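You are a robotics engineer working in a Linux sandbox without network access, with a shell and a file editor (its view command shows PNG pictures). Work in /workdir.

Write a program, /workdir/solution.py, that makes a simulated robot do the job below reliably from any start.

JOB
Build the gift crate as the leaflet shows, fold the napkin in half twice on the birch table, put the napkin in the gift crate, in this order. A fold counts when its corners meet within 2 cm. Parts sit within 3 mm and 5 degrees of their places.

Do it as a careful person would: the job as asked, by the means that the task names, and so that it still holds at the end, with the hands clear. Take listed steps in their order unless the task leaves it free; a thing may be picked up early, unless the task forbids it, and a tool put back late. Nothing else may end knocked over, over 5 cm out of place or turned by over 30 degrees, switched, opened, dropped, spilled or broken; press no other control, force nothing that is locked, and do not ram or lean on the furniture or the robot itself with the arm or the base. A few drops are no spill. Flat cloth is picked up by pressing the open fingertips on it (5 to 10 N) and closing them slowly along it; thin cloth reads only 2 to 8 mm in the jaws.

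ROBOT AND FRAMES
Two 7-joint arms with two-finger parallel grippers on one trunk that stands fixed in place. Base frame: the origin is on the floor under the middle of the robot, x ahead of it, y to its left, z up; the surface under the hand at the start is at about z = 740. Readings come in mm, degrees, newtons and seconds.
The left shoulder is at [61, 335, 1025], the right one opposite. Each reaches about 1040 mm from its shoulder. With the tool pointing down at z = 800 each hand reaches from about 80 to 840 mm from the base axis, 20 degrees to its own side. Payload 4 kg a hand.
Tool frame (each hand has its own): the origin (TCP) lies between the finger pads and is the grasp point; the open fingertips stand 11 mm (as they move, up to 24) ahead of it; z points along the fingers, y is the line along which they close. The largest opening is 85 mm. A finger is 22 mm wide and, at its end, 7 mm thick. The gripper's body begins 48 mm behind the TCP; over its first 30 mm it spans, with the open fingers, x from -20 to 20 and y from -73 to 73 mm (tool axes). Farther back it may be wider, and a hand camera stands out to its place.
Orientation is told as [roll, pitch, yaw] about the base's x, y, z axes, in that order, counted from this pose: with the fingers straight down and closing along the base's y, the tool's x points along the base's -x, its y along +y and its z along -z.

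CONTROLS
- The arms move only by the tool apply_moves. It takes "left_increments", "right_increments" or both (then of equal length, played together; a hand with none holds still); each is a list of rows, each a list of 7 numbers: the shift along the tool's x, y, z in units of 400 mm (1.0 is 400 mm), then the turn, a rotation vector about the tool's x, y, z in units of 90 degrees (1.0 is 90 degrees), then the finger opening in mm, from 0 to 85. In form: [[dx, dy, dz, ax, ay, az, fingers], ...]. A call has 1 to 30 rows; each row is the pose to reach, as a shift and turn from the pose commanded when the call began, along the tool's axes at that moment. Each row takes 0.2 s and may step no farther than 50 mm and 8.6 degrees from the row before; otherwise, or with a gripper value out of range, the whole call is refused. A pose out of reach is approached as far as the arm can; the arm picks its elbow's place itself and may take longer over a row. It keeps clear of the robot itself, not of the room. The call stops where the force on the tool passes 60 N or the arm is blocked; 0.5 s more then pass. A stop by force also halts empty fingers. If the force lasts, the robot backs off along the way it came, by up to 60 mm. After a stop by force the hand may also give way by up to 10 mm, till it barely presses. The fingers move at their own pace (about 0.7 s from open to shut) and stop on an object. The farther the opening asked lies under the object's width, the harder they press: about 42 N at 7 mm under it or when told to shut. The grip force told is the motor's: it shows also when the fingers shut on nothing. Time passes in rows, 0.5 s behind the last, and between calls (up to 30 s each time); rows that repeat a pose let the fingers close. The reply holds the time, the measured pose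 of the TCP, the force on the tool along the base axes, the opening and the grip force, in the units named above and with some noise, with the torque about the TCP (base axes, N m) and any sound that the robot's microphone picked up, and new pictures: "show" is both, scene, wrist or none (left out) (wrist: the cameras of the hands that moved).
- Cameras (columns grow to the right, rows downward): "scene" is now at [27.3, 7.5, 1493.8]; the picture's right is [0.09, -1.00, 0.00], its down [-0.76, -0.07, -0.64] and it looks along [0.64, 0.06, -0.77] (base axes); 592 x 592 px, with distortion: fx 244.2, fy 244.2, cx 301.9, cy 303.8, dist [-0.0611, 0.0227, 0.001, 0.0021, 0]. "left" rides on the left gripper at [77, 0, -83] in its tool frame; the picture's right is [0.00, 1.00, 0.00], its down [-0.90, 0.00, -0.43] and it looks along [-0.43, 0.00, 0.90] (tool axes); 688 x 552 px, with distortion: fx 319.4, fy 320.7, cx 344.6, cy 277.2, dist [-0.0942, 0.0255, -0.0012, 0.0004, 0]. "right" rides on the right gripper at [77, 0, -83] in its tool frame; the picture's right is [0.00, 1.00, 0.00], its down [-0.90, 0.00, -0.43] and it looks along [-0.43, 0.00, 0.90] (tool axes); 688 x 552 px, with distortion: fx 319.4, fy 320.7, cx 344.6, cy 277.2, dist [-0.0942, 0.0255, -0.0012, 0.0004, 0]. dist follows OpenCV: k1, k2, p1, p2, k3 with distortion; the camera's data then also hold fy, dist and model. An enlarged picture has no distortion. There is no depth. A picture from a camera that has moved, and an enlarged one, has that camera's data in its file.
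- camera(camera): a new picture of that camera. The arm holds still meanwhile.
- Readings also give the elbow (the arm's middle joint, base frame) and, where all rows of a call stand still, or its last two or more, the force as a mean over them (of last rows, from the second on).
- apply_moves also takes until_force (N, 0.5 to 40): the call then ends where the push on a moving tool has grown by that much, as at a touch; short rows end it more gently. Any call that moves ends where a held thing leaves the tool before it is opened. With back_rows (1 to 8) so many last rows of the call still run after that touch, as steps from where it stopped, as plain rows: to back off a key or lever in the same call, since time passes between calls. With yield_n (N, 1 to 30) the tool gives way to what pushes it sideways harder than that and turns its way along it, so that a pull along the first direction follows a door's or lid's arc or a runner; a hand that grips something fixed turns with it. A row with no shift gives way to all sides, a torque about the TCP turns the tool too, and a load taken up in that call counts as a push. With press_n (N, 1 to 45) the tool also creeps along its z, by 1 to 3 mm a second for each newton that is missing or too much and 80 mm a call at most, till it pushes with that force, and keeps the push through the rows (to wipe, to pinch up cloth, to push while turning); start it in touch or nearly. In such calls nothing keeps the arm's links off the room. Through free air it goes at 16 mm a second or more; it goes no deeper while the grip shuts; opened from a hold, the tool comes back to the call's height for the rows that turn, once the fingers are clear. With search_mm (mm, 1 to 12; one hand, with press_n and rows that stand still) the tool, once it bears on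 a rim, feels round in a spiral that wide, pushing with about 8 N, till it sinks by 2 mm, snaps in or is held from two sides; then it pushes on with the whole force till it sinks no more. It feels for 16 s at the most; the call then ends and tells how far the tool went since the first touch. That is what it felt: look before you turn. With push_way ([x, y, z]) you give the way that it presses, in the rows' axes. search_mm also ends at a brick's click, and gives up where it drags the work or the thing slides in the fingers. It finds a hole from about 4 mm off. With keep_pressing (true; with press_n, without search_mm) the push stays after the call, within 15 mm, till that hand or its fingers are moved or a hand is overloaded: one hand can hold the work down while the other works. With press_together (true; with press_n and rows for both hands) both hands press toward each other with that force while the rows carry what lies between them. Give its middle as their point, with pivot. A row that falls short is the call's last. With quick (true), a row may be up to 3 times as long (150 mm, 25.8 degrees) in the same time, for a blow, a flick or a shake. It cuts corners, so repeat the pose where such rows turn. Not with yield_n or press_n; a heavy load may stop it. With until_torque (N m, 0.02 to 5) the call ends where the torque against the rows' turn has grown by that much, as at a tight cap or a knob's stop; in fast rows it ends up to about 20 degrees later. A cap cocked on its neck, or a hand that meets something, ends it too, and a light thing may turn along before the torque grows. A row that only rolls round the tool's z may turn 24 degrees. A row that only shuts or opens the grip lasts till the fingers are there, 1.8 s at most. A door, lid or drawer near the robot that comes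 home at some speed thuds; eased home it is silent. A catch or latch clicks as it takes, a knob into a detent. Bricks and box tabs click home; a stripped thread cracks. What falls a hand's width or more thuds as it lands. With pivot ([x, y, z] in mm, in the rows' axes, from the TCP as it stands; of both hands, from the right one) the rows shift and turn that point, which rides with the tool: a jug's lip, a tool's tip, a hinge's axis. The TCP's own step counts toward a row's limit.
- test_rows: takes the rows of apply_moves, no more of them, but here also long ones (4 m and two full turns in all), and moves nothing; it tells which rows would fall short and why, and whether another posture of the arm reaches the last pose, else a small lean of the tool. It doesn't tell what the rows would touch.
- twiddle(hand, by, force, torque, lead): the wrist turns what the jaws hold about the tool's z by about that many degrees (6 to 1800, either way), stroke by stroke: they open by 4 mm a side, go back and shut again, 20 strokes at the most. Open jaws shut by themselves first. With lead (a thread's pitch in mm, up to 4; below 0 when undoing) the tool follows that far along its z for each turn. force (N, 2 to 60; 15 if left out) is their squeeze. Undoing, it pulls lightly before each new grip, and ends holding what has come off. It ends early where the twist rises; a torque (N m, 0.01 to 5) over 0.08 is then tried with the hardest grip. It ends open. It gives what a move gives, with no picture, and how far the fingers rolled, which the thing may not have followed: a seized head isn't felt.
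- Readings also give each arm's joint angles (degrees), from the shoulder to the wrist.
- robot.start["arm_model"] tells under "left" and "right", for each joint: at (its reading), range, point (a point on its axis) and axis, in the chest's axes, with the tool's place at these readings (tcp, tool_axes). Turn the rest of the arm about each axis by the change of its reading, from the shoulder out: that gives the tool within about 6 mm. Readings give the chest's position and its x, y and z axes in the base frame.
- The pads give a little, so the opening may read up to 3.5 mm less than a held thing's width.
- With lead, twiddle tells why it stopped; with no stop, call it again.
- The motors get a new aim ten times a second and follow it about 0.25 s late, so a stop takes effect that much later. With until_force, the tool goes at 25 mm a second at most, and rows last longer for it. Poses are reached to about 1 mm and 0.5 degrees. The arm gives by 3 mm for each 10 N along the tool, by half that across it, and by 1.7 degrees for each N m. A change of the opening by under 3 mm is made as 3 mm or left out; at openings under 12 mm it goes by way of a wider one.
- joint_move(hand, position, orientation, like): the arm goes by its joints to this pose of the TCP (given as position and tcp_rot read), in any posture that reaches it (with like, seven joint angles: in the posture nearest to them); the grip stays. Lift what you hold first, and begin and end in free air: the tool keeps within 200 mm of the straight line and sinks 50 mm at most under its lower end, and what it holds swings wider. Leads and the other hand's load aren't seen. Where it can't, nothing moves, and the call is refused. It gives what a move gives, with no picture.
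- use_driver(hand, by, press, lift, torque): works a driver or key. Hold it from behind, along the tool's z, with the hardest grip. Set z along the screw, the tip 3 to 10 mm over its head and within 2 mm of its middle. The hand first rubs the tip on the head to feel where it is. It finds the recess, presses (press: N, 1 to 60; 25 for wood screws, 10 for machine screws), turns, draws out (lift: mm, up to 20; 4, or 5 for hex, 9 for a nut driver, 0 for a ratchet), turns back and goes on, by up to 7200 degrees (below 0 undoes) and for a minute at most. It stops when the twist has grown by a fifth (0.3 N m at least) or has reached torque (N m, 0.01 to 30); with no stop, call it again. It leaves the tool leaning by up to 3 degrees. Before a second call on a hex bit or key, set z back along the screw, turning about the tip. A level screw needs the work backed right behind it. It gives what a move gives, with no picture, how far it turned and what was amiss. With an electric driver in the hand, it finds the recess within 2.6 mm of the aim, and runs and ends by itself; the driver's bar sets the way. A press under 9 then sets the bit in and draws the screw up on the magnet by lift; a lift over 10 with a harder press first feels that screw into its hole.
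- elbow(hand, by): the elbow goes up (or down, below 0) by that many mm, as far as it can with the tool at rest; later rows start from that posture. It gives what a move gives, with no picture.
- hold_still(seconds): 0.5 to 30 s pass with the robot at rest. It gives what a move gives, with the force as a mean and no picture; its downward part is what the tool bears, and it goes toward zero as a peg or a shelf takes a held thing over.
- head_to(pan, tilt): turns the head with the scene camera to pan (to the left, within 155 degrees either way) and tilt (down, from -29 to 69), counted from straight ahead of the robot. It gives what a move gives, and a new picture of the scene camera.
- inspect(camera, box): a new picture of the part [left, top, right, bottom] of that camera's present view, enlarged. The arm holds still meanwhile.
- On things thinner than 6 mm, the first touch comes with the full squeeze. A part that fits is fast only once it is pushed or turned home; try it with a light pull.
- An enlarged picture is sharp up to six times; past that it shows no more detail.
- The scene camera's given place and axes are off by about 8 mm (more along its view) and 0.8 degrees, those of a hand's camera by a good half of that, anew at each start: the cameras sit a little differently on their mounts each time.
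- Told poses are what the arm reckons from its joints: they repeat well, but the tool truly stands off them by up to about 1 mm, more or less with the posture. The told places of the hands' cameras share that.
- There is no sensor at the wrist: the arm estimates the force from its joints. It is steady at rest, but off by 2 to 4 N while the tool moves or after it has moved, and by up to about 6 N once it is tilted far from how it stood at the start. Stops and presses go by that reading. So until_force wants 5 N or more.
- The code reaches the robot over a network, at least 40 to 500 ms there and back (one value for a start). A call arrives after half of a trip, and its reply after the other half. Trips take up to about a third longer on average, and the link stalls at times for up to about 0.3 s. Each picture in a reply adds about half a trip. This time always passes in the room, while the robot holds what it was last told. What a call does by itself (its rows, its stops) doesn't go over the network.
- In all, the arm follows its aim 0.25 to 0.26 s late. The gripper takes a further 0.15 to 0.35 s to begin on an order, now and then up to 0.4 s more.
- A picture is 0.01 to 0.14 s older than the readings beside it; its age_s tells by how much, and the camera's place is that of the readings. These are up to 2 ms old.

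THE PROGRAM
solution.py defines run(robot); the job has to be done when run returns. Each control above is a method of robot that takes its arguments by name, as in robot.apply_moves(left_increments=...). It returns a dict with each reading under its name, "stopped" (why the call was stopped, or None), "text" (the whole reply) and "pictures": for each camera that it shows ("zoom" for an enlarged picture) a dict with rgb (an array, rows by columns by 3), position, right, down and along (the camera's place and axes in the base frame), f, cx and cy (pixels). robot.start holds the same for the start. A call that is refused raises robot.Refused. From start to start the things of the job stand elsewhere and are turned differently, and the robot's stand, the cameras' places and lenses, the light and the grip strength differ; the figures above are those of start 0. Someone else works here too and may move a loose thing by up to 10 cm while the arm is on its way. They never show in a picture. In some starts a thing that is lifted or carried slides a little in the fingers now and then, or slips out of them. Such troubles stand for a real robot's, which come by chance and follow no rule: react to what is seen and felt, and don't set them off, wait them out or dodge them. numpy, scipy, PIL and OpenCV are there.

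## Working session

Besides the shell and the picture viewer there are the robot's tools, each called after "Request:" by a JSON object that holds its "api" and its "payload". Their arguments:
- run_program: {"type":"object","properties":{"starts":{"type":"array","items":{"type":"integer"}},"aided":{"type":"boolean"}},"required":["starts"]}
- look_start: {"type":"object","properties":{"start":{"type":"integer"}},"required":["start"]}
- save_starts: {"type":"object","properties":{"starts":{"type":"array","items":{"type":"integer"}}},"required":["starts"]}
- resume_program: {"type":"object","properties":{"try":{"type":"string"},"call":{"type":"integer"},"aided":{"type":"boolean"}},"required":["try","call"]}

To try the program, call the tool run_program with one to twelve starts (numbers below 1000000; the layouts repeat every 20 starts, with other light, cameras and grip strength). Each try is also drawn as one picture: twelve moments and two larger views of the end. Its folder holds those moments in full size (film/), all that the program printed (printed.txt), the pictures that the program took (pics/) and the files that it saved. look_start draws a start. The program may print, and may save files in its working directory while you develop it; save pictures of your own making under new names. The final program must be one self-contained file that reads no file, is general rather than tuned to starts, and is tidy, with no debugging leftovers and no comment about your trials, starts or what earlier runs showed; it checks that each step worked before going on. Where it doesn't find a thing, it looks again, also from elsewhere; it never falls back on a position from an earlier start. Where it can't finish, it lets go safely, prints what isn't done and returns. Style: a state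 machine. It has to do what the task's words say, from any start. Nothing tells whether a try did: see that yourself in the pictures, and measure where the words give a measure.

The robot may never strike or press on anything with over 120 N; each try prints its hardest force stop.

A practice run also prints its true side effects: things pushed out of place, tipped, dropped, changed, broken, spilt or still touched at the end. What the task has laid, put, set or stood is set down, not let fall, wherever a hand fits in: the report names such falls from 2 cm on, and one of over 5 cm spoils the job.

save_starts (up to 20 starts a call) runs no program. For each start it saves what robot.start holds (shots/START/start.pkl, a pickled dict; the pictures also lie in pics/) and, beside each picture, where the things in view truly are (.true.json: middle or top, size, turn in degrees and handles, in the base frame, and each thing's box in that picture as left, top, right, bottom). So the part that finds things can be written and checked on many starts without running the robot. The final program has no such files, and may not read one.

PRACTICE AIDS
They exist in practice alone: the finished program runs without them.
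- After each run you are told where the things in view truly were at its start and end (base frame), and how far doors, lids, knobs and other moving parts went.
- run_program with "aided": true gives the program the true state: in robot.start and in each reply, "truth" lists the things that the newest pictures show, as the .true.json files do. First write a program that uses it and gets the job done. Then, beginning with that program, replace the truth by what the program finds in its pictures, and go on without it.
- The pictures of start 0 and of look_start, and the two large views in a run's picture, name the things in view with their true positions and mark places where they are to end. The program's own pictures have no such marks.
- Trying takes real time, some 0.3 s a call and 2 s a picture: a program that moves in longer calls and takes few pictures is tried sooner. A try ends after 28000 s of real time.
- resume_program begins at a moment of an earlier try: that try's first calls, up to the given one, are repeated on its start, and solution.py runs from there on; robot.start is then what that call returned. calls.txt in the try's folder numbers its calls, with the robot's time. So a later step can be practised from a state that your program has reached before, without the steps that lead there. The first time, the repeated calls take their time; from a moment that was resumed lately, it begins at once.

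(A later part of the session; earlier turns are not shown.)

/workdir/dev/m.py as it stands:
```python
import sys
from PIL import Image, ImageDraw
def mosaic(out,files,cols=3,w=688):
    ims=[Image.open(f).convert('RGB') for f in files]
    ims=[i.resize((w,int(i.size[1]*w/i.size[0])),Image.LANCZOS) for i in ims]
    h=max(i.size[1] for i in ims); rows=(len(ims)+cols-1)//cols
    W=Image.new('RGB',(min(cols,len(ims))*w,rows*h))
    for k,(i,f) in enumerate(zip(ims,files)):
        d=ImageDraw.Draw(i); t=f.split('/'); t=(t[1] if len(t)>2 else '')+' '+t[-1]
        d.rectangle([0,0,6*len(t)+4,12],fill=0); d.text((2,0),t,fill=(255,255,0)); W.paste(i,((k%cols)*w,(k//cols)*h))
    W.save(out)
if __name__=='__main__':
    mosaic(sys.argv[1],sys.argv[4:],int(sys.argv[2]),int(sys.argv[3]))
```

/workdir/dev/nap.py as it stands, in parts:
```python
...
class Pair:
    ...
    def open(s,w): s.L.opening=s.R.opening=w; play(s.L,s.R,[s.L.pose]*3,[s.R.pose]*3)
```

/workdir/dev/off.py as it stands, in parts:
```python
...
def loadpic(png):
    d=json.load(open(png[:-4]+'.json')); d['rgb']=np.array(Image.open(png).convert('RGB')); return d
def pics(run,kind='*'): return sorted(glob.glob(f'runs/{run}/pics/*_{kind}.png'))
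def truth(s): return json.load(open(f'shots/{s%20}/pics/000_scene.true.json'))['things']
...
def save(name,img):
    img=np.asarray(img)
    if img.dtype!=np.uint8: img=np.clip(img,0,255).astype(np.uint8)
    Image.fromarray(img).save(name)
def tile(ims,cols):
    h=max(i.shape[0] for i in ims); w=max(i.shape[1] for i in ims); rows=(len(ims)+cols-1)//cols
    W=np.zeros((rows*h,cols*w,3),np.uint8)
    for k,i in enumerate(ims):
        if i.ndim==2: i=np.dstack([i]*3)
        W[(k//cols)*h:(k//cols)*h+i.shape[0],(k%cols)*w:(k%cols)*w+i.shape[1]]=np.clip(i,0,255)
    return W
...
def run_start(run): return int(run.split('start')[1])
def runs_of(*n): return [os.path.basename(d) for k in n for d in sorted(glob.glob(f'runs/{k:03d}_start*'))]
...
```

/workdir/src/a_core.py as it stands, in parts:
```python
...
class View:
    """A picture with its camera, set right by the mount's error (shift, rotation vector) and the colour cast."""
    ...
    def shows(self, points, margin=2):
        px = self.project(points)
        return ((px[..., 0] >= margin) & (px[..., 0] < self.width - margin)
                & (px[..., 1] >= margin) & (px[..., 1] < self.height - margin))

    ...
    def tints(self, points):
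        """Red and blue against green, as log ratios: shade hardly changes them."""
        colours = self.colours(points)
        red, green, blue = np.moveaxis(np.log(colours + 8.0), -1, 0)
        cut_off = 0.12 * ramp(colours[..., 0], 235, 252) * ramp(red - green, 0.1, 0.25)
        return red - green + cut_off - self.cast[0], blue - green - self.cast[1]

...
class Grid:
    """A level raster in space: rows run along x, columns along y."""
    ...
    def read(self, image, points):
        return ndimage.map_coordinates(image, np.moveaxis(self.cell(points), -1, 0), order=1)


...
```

Request:
{"api": "run_program", "payload": {"starts": [101,105,109,114,117,104], "aided": true}}

```text
start 101: the program ran to its end; ended at 70 s after 41 calls; force stops 0; side effects: none; picture: runs/028_start101/film.png
truly, at the start (base frame, mm): gift crate middle [400.0, -20.0, 770.0], turned -73.0 degrees; purple slat middle [218.0, -189.0, 744.0], turned -89.0 degrees; purple slat middle [284.0, -320.0, 752.0], turned -90.0 degrees; orange slat middle [461.0, -318.0, 752.0], turned -90.0 degrees; orange slat middle [497.0, -320.0, 752.0], turned -90.0 degrees; purple slat middle [319.0, -322.0, 752.0], turned -90.0 degrees; purple slat middle [355.0, -318.0, 752.0], turned -90.0 degrees; orange slat middle [636.0, -317.0, 744.0], turned -90.0 degrees; orange slat middle [568.0, -318.0, 752.0], turned -90.0 degrees; purple slat middle [390.0, -320.0, 752.0], turned -90.0 degrees; purple slat middle [426.0, -322.0, 752.0], turned -90.0 degrees; napkin middle [614.0, 462.0, 759.0], its own corners [[556.0, 567.0, 745.0], [519.0, 389.0, 756.0], [669.0, 353.0, 745.0], [712.0, 530.0, 745.0]], 30% lying open; birch table top [498.0, 100.0, 740.0], turned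 -90.0 degrees; gift crate top [400.0, -20.0, 751.0], turned -73.0 degrees; crate leaflet middle [669.0, 36.0, 873.0], turned -91.0 degrees; slat board middle [408.0, -320.0, 744.0], turned -90.0 degrees
truly, at the end (base frame, mm): gift crate middle [400.0, -20.0, 770.0], turned -73.0 degrees; purple slat middle [218.0, -189.0, 744.0], turned -89.0 degrees; purple slat middle [284.0, -320.0, 752.0], turned -90.0 degrees; orange slat middle [461.0, -318.0, 752.0], turned -90.0 degrees; orange slat middle [497.0, -320.0, 752.0], turned -90.0 degrees; purple slat middle [319.0, -322.0, 752.0], turned -90.0 degrees; purple slat middle [355.0, -318.0, 752.0], turned -90.0 degrees; orange slat middle [636.0, -317.0, 744.0], turned -90.0 degrees; orange slat middle [568.0, -318.0, 752.0], turned -90.0 degrees; purple slat middle [390.0, -320.0, 752.0], turned -90.0 degrees; purple slat middle [426.0, -322.0, 752.0], turned -90.0 degrees; napkin middle [614.0, 462.0, 759.0], its own corners [[556.0, 567.0, 745.0], [519.0, 389.0, 756.0], [669.0, 353.0, 745.0], [712.0, 530.0, 745.0]], 30% lying open; birch table top [498.0, 100.0, 740.0], turned -90.0 degrees; gift crate top [400.0, -20.0, 751.0], turned -73.0 degrees; napkin tray middle [615.0, 461.0, 748.0], turned -101.0 degrees; slat board middle [408.0, -320.0, 744.0], turned -90.0 degrees

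start 105: the program ran to its end; ended at 92 s after 41 calls; force stops 0; side effects: none; picture: runs/028_start105/film.png
truly, at the start (base frame, mm): gift crate middle [404.0, -109.0, 770.0], turned -85.0 degrees; purple slat middle [240.0, -425.0, 752.0], turned -89.0 degrees; purple slat middle [276.0, -426.0, 752.0], turned -89.0 degrees; orange slat middle [453.0, -419.0, 752.0], turned -89.0 degrees; orange slat middle [514.0, -470.0, 752.0], turned -94.0 degrees; purple slat middle [312.0, -427.0, 752.0], turned -89.0 degrees; purple slat middle [347.0, -422.0, 752.0], turned -89.0 degrees; orange slat middle [696.0, -446.0, 744.0], turned -106.0 degrees; orange slat middle [560.0, -417.0, 752.0], turned -89.0 degrees; purple slat middle [382.0, -423.0, 752.0], turned -89.0 degrees; purple slat middle [418.0, -424.0, 752.0], turned -89.0 degrees; napkin middle [629.0, 319.0, 759.0], its own corners [[518.0, 365.0, 745.0], [600.0, 203.0, 756.0], [740.0, 269.0, 745.0], [662.0, 433.0, 745.0]], 30% lying open; birch table top [498.0, 0.0, 740.0], turned -90.0 degrees; gift crate top [404.0, -109.0, 751.0], turned -85.0 degrees; crate leaflet middle [654.0, -57.0, 873.0], turned -88.0 degrees; slat board middle [400.0, -423.0, 744.0], turned -89.0 degrees
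truly, at the end (base frame, mm): gift crate middle [404.0, -109.0, 770.0], turned -85.0 degrees; purple slat middle [240.0, -425.0, 752.0], turned -89.0 degrees; purple slat middle [276.0, -426.0, 752.0], turned -89.0 degrees; orange slat middle [453.0, -419.0, 752.0], turned -89.0 degrees; orange slat middle [514.0, -470.0, 752.0], turned -94.0 degrees; purple slat middle [312.0, -427.0, 752.0], turned -89.0 degrees; purple slat middle [347.0, -422.0, 752.0], turned -89.0 degrees; orange slat middle [696.0, -446.0, 744.0], turned -106.0 degrees; orange slat middle [560.0, -417.0, 752.0], turned -89.0 degrees; purple slat middle [382.0, -423.0, 752.0], turned -89.0 degrees; purple slat middle [418.0, -424.0, 752.0], turned -89.0 degrees; napkin middle [629.0, 319.0, 759.0], its own corners [[518.0, 365.0, 745.0], [600.0, 203.0, 756.0], [740.0, 269.0, 745.0], [662.0, 433.0, 745.0]], 30% lying open; birch table top [498.0, 0.0, 740.0], turned -90.0 degrees; gift crate top [404.0, -109.0, 751.0], turned -85.0 degrees; napkin tray middle [631.0, 319.0, 748.0], turned -62.0 degrees; slat board middle [400.0, -423.0, 744.0], turned -89.0 degrees

start 109: the program ran to its end; ended at 94 s after 40 calls; force stops 0; side effects: none; picture: runs/028_start109/film.png
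truly, at the start (base frame, mm): gift crate middle [464.0, -178.0, 770.0], turned -96.0 degrees; purple slat middle [292.0, -474.0, 752.0], turned -88.0 degrees; purple slat middle [327.0, -475.0, 752.0], turned -88.0 degrees; orange slat middle [505.0, -467.0, 752.0], turned -88.0 degrees; orange slat middle [540.0, -468.0, 752.0], turned -88.0 degrees; purple slat middle [363.0, -476.0, 752.0], turned -88.0 degrees; purple slat middle [398.0, -470.0, 752.0], turned -88.0 degrees; orange slat middle [576.0, -469.0, 752.0], turned -88.0 degrees; orange slat middle [743.0, -466.0, 744.0], turned -65.0 degrees; purple slat middle [434.0, -471.0, 752.0], turned -88.0 degrees; purple slat middle [469.0, -472.0, 752.0], turned -88.0 degrees; napkin middle [674.0, 353.0, 759.0], its own corners [[627.0, 463.0, 745.0], [572.0, 290.0, 756.0], [717.0, 239.0, 745.0], [778.0, 410.0, 745.0]], 30% lying open; birch table top [548.0, -50.0, 740.0], turned -90.0 degrees; gift crate top [464.0, -178.0, 751.0], turned -96.0 degrees; slat board middle [451.0, -471.0, 744.0], turned -88.0 degrees; crate leaflet middle [718.0, -94.0, 873.0], turned -90.0 degrees
truly, at the end (base frame, mm): gift crate middle [464.0, -178.0, 770.0], turned -96.0 degrees; purple slat middle [292.0, -474.0, 752.0], turned -88.0 degrees; purple slat middle [327.0, -475.0, 752.0], turned -88.0 degrees; orange slat middle [505.0, -467.0, 752.0], turned -88.0 degrees; orange slat middle [540.0, -468.0, 752.0], turned -88.0 degrees; purple slat middle [363.0, -476.0, 752.0], turned -88.0 degrees; purple slat middle [398.0, -470.0, 752.0], turned -88.0 degrees; orange slat middle [576.0, -469.0, 752.0], turned -88.0 degrees; orange slat middle [743.0, -466.0, 744.0], turned -65.0 degrees; purple slat middle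 [434.0, -471.0, 752.0], turned -88.0 degrees; purple slat middle [469.0, -472.0, 752.0], turned -88.0 degrees; napkin middle [674.0, 353.0, 759.0], its own corners [[627.0, 463.0, 745.0], [572.0, 290.0, 756.0], [717.0, 239.0, 745.0], [778.0, 410.0, 745.0]], 30% lying open; birch table top [548.0, -50.0, 740.0], turned -90.0 degrees; gift crate top [464.0, -178.0, 751.0], turned -96.0 degrees; napkin tray middle [675.0, 351.0, 748.0], turned -107.0 degrees; slat board middle [451.0, -471.0, 744.0], turned -88.0 degrees

start 114: the program ran to its end; ended at 96 s after 40 calls; force stops 0; side effects: none; picture: runs/028_start114/film.png
truly, at the start (base frame, mm): gift crate middle [502.0, -185.0, 770.0], turned -80.0 degrees; purple slat middle [348.0, -468.0, 752.0], turned -90.0 degrees; purple slat middle [384.0, -470.0, 752.0], turned -90.0 degrees; orange slat middle [561.0, -468.0, 752.0], turned -90.0 degrees; orange slat middle [597.0, -470.0, 752.0], turned -90.0 degrees; purple slat middle [419.0, -472.0, 752.0], turned -90.0 degrees; purple slat middle [455.0, -468.0, 752.0], turned -90.0 degrees; orange slat middle [733.0, -479.0, 744.0], turned -98.0 degrees; orange slat middle [668.0, -468.0, 752.0], turned -90.0 degrees; purple slat middle [490.0, -470.0, 752.0], turned -90.0 degrees; purple slat middle [526.0, -472.0, 752.0], turned -90.0 degrees; napkin middle [757.0, 267.0, 759.0], its own corners [[659.0, 336.0, 745.0], [704.0, 160.0, 756.0], [855.0, 194.0, 745.0], [815.0, 371.0, 745.0]], 30% lying open; birch table top [598.0, -50.0, 740.0], turned -90.0 degrees; gift crate top [502.0, -185.0, 751.0], turned -80.0 degrees; slat board middle [508.0, -470.0, 744.0], turned -90.0 degrees; crate leaflet middle [766.0, -105.0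, 873.0], turned -91.0 degrees
truly, at the end (base frame, mm): gift crate middle [502.0, -185.0, 770.0], turned -80.0 degrees; purple slat middle [348.0, -468.0, 752.0], turned -90.0 degrees; purple slat middle [384.0, -470.0, 752.0], turned -90.0 degrees; orange slat middle [561.0, -468.0, 752.0], turned -90.0 degrees; orange slat middle [597.0, -470.0, 752.0], turned -90.0 degrees; purple slat middle [419.0, -472.0, 752.0], turned -90.0 degrees; purple slat middle [455.0, -468.0, 752.0], turned -90.0 degrees; orange slat middle [733.0, -479.0, 744.0], turned -98.0 degrees; orange slat middle [668.0, -468.0, 752.0], turned -90.0 degrees; purple slat middle [490.0, -470.0, 752.0], turned -90.0 degrees; purple slat middle [526.0, -472.0, 752.0], turned -90.0 degrees; napkin middle [757.0, 267.0, 759.0], its own corners [[659.0, 336.0, 745.0], [704.0, 160.0, 756.0], [855.0, 194.0, 745.0], [815.0, 371.0, 745.0]], 30% lying open; birch table top [598.0, -50.0, 740.0], turned -90.0 degrees; gift crate top [502.0, -185.0, 751.0], turned -80.0 degrees; napkin tray middle [759.0, 267.0, 748.0], turned -75.0 degrees; slat board middle [508.0, -470.0, 744.0], turned -90.0 degrees

start 117: the program ran to its end; ended at 91 s after 40 calls; force stops 0; side effects: none; picture: runs/028_start117/film.png
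truly, at the start (base frame, mm): gift crate middle [406.0, -103.0, 770.0], turned -93.0 degrees; purple slat middle [252.0, -412.0, 752.0], turned -90.0 degrees; purple slat middle [287.0, -414.0, 752.0], turned -90.0 degrees; orange slat middle [465.0, -413.0, 752.0], turned -90.0 degrees; orange slat middle [500.0, -415.0, 752.0], turned -90.0 degrees; purple slat middle [323.0, -416.0, 752.0], turned -90.0 degrees; purple slat middle [358.0, -412.0, 752.0], turned -90.0 degrees; orange slat middle [536.0, -417.0, 752.0], turned -90.0 degrees; orange slat middle [571.0, -413.0, 752.0], turned -90.0 degrees; purple slat middle [394.0, -414.0, 752.0], turned -90.0 degrees; purple slat middle [429.0, -417.0, 752.0], turned -90.0 degrees; napkin middle [630.0, 402.0, 759.0], its own corners [[590.0, 515.0, 745.0], [524.0, 346.0, 756.0], [666.0, 286.0, 745.0], [737.0, 453.0, 745.0]], 30% lying open; birch table top [498.0, 0.0, 740.0], turned -90.0 degrees; gift crate top [406.0, -103.0, 751.0], turned -93.0 degrees; slat board middle [412.0, -414.0, 744.0], turned -90.0 degrees; crate leaflet middle [646.0, -44.0, 873.0], turned -89.0 degrees
truly, at the end (base frame, mm): gift crate middle [406.0, -103.0, 770.0], turned -93.0 degrees; purple slat middle [252.0, -412.0, 752.0], turned -90.0 degrees; purple slat middle [287.0, -414.0, 752.0], turned -90.0 degrees; orange slat middle [465.0, -413.0, 752.0], turned -90.0 degrees; orange slat middle [500.0, -415.0, 752.0], turned -90.0 degrees; purple slat middle [323.0, -416.0, 752.0], turned -90.0 degrees; purple slat middle [358.0, -412.0, 752.0], turned -90.0 degrees; orange slat middle [536.0, -417.0, 752.0], turned -90.0 degrees; orange slat middle [571.0, -413.0, 752.0], turned -90.0 degrees; purple slat middle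 [394.0, -414.0, 752.0], turned -90.0 degrees; purple slat middle [429.0, -417.0, 752.0], turned -90.0 degrees; napkin middle [630.0, 402.0, 759.0], its own corners [[590.0, 515.0, 745.0], [524.0, 346.0, 756.0], [666.0, 286.0, 745.0], [737.0, 453.0, 745.0]], 30% lying open; birch table top [498.0, 0.0, 740.0], turned -90.0 degrees; gift crate top [406.0, -103.0, 751.0], turned -93.0 degrees; napkin tray middle [631.0, 400.0, 748.0], turned -111.0 degrees; slat board middle [412.0, -414.0, 744.0], turned -90.0 degrees

start 104: the program ran to its end; ended at 78 s after 39 calls; force stops 0; side effects: none; picture: runs/028_start104/film.png
truly, at the start (base frame, mm): gift crate middle [381.0, -111.0, 770.0], turned -106.0 degrees; purple slat middle [248.0, -418.0, 752.0], turned -90.0 degrees; purple slat middle [284.0, -420.0, 752.0], turned -90.0 degrees; orange slat middle [461.0, -418.0, 752.0], turned -90.0 degrees; orange slat middle [497.0, -420.0, 752.0], turned -90.0 degrees; purple slat middle [319.0, -422.0, 752.0], turned -90.0 degrees; purple slat middle [355.0, -418.0, 752.0], turned -90.0 degrees; orange slat middle [532.0, -422.0, 752.0], turned -90.0 degrees; orange slat middle [673.0, -349.0, 749.0], turned -20.0 degrees; purple slat middle [390.0, -420.0, 752.0], turned -90.0 degrees; purple slat middle [426.0, -422.0, 752.0], turned -90.0 degrees; napkin middle [589.0, 286.0, 759.0], its own corners [[514.0, 380.0, 745.0], [508.0, 198.0, 756.0], [662.0, 189.0, 745.0], [674.0, 370.0, 745.0]], 30% lying open; birch table top [498.0, 0.0, 740.0], turned -90.0 degrees; gift crate top [381.0, -111.0, 751.0], turned -106.0 degrees; slat board middle [408.0, -420.0, 744.0], turned -90.0 degrees; crate leaflet middle [676.0, -49.0,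 873.0], turned -89.0 degrees
truly, at the end (base frame, mm): gift crate middle [381.0, -111.0, 770.0], turned -106.0 degrees; purple slat middle [248.0, -418.0, 752.0], turned -90.0 degrees; purple slat middle [284.0, -420.0, 752.0], turned -90.0 degrees; orange slat middle [461.0, -418.0, 752.0], turned -90.0 degrees; orange slat middle [497.0, -420.0, 752.0], turned -90.0 degrees; purple slat middle [319.0, -422.0, 752.0], turned -90.0 degrees; purple slat middle [355.0, -418.0, 752.0], turned -90.0 degrees; orange slat middle [532.0, -422.0, 752.0], turned -90.0 degrees; orange slat middle [673.0, -349.0, 749.0], turned -20.0 degrees; purple slat middle [390.0, -420.0, 752.0], turned -90.0 degrees; purple slat middle [426.0, -422.0, 752.0], turned -90.0 degrees; napkin middle [589.0, 286.0, 759.0], its own corners [[514.0, 380.0, 745.0], [508.0, 198.0, 756.0], [662.0, 189.0, 745.0], [674.0, 370.0, 745.0]], 30% lying open; birch table top [498.0, 0.0, 740.0], turned -90.0 degrees; gift crate top [381.0, -111.0, 751.0], turned -106.0 degrees; napkin tray middle [591.0, 285.0, 748.0], turned -91.0 degrees; slat board middle [408.0, -420.0, 744.0], turned -90.0 degrees
```

```bash
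cd /workdir; for d in runs/028_*; do echo $d; grep -E "mount L|cast" $d/log.txt; done; python3 dev/m.py v/a.png 4 420 $(for d in runs/028_*; do ls $d/pics/*left.png | tail -4 | sed -n '1p;3p'; done)
```

```text
runs/028_start101
mount L [ 0.35 -4.75  0.72 -1.34 -0.13 -0.22] 0.29705552384257317
cast [ 0.06 -0.11]
runs/028_start104
mount L [-6.54 -5.52 -0.68 -0.95  0.58  0.27] 0.2511124759912491
cast [-0.05  0.01]
runs/028_start105
mount L [ 0.22  5.7   3.21 -0.41 -1.13 -0.13] 0.29895466566085815
cast [ 0.04 -0.07]
runs/028_start109
mount L [ 2.67 -4.82 -0.83 -0.56 -0.98  0.05] 0.3325442373752594
cast [ 0.01 -0.05]
runs/028_start114
mount L [-0.76  1.62  0.03  0.24 -0.16 -0.07] 0.2913948819041252
cast [ 0.04 -0.08]
runs/028_start117
mount L [ 5.12  4.08  1.67  0.37 -0.86 -0.32] 0.30228350311517715
cast [ 0.04 -0.11]
```

View /workdir/v/a.png

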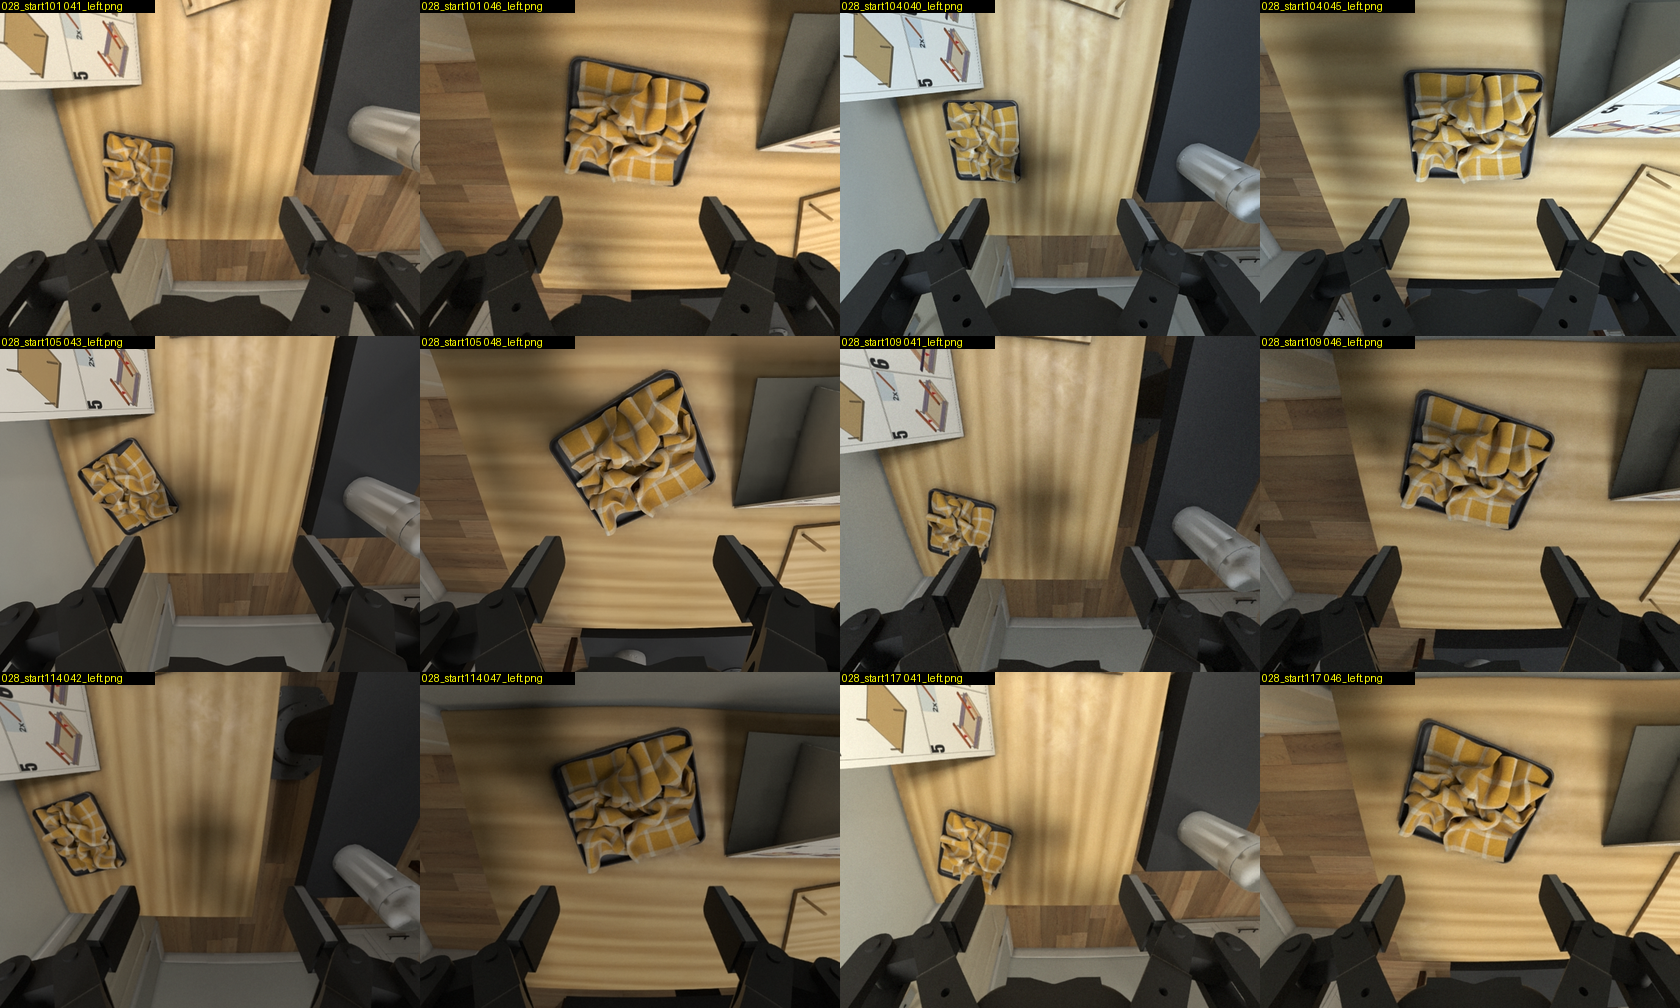

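```bash
cd /workdir; cat >> dev/off.py <<'E'
def logvec(run,key):
    for l in open(f'runs/{run}/log.txt'):
        if l.startswith(key): return np.array(re.findall(r'-?\d+\.?\d*',l[l.index('['):l.index(']')]),float)
def lviews(run,kind='left'): 
    out=[]
    for p in pics(run,kind):
        v=View(loadpic(p),logvec(run,'mount L'),logvec(run,'cast')); v.name=p; out.append(v)
    return out
def up(img): return img[::-1,::-1]
E
python3 - <<'E'
exec(open('dev/off.py').read())
ims=[]
for r in runs_of(28):
    V=lviews(r); tb=[t for t in truth(run_start(r)) if t['name']=='birch table'][0]['top']
    g=Grid((tb[0]-330,tb[1]+30),(tb[0]+300,tb[1]+630),740,2.4)
    for v in (V[-4],V[-2]):
        red,blue=v.tints(g.points); s=v.shows(g.points)
        ims.append(up(np.clip(-blue*250,0,255)*s)); ims.append(up(np.clip(red*400+50,0,255)*s))
save('v/a.png',tile(ims,8))
E
```

```text
(no output)
```

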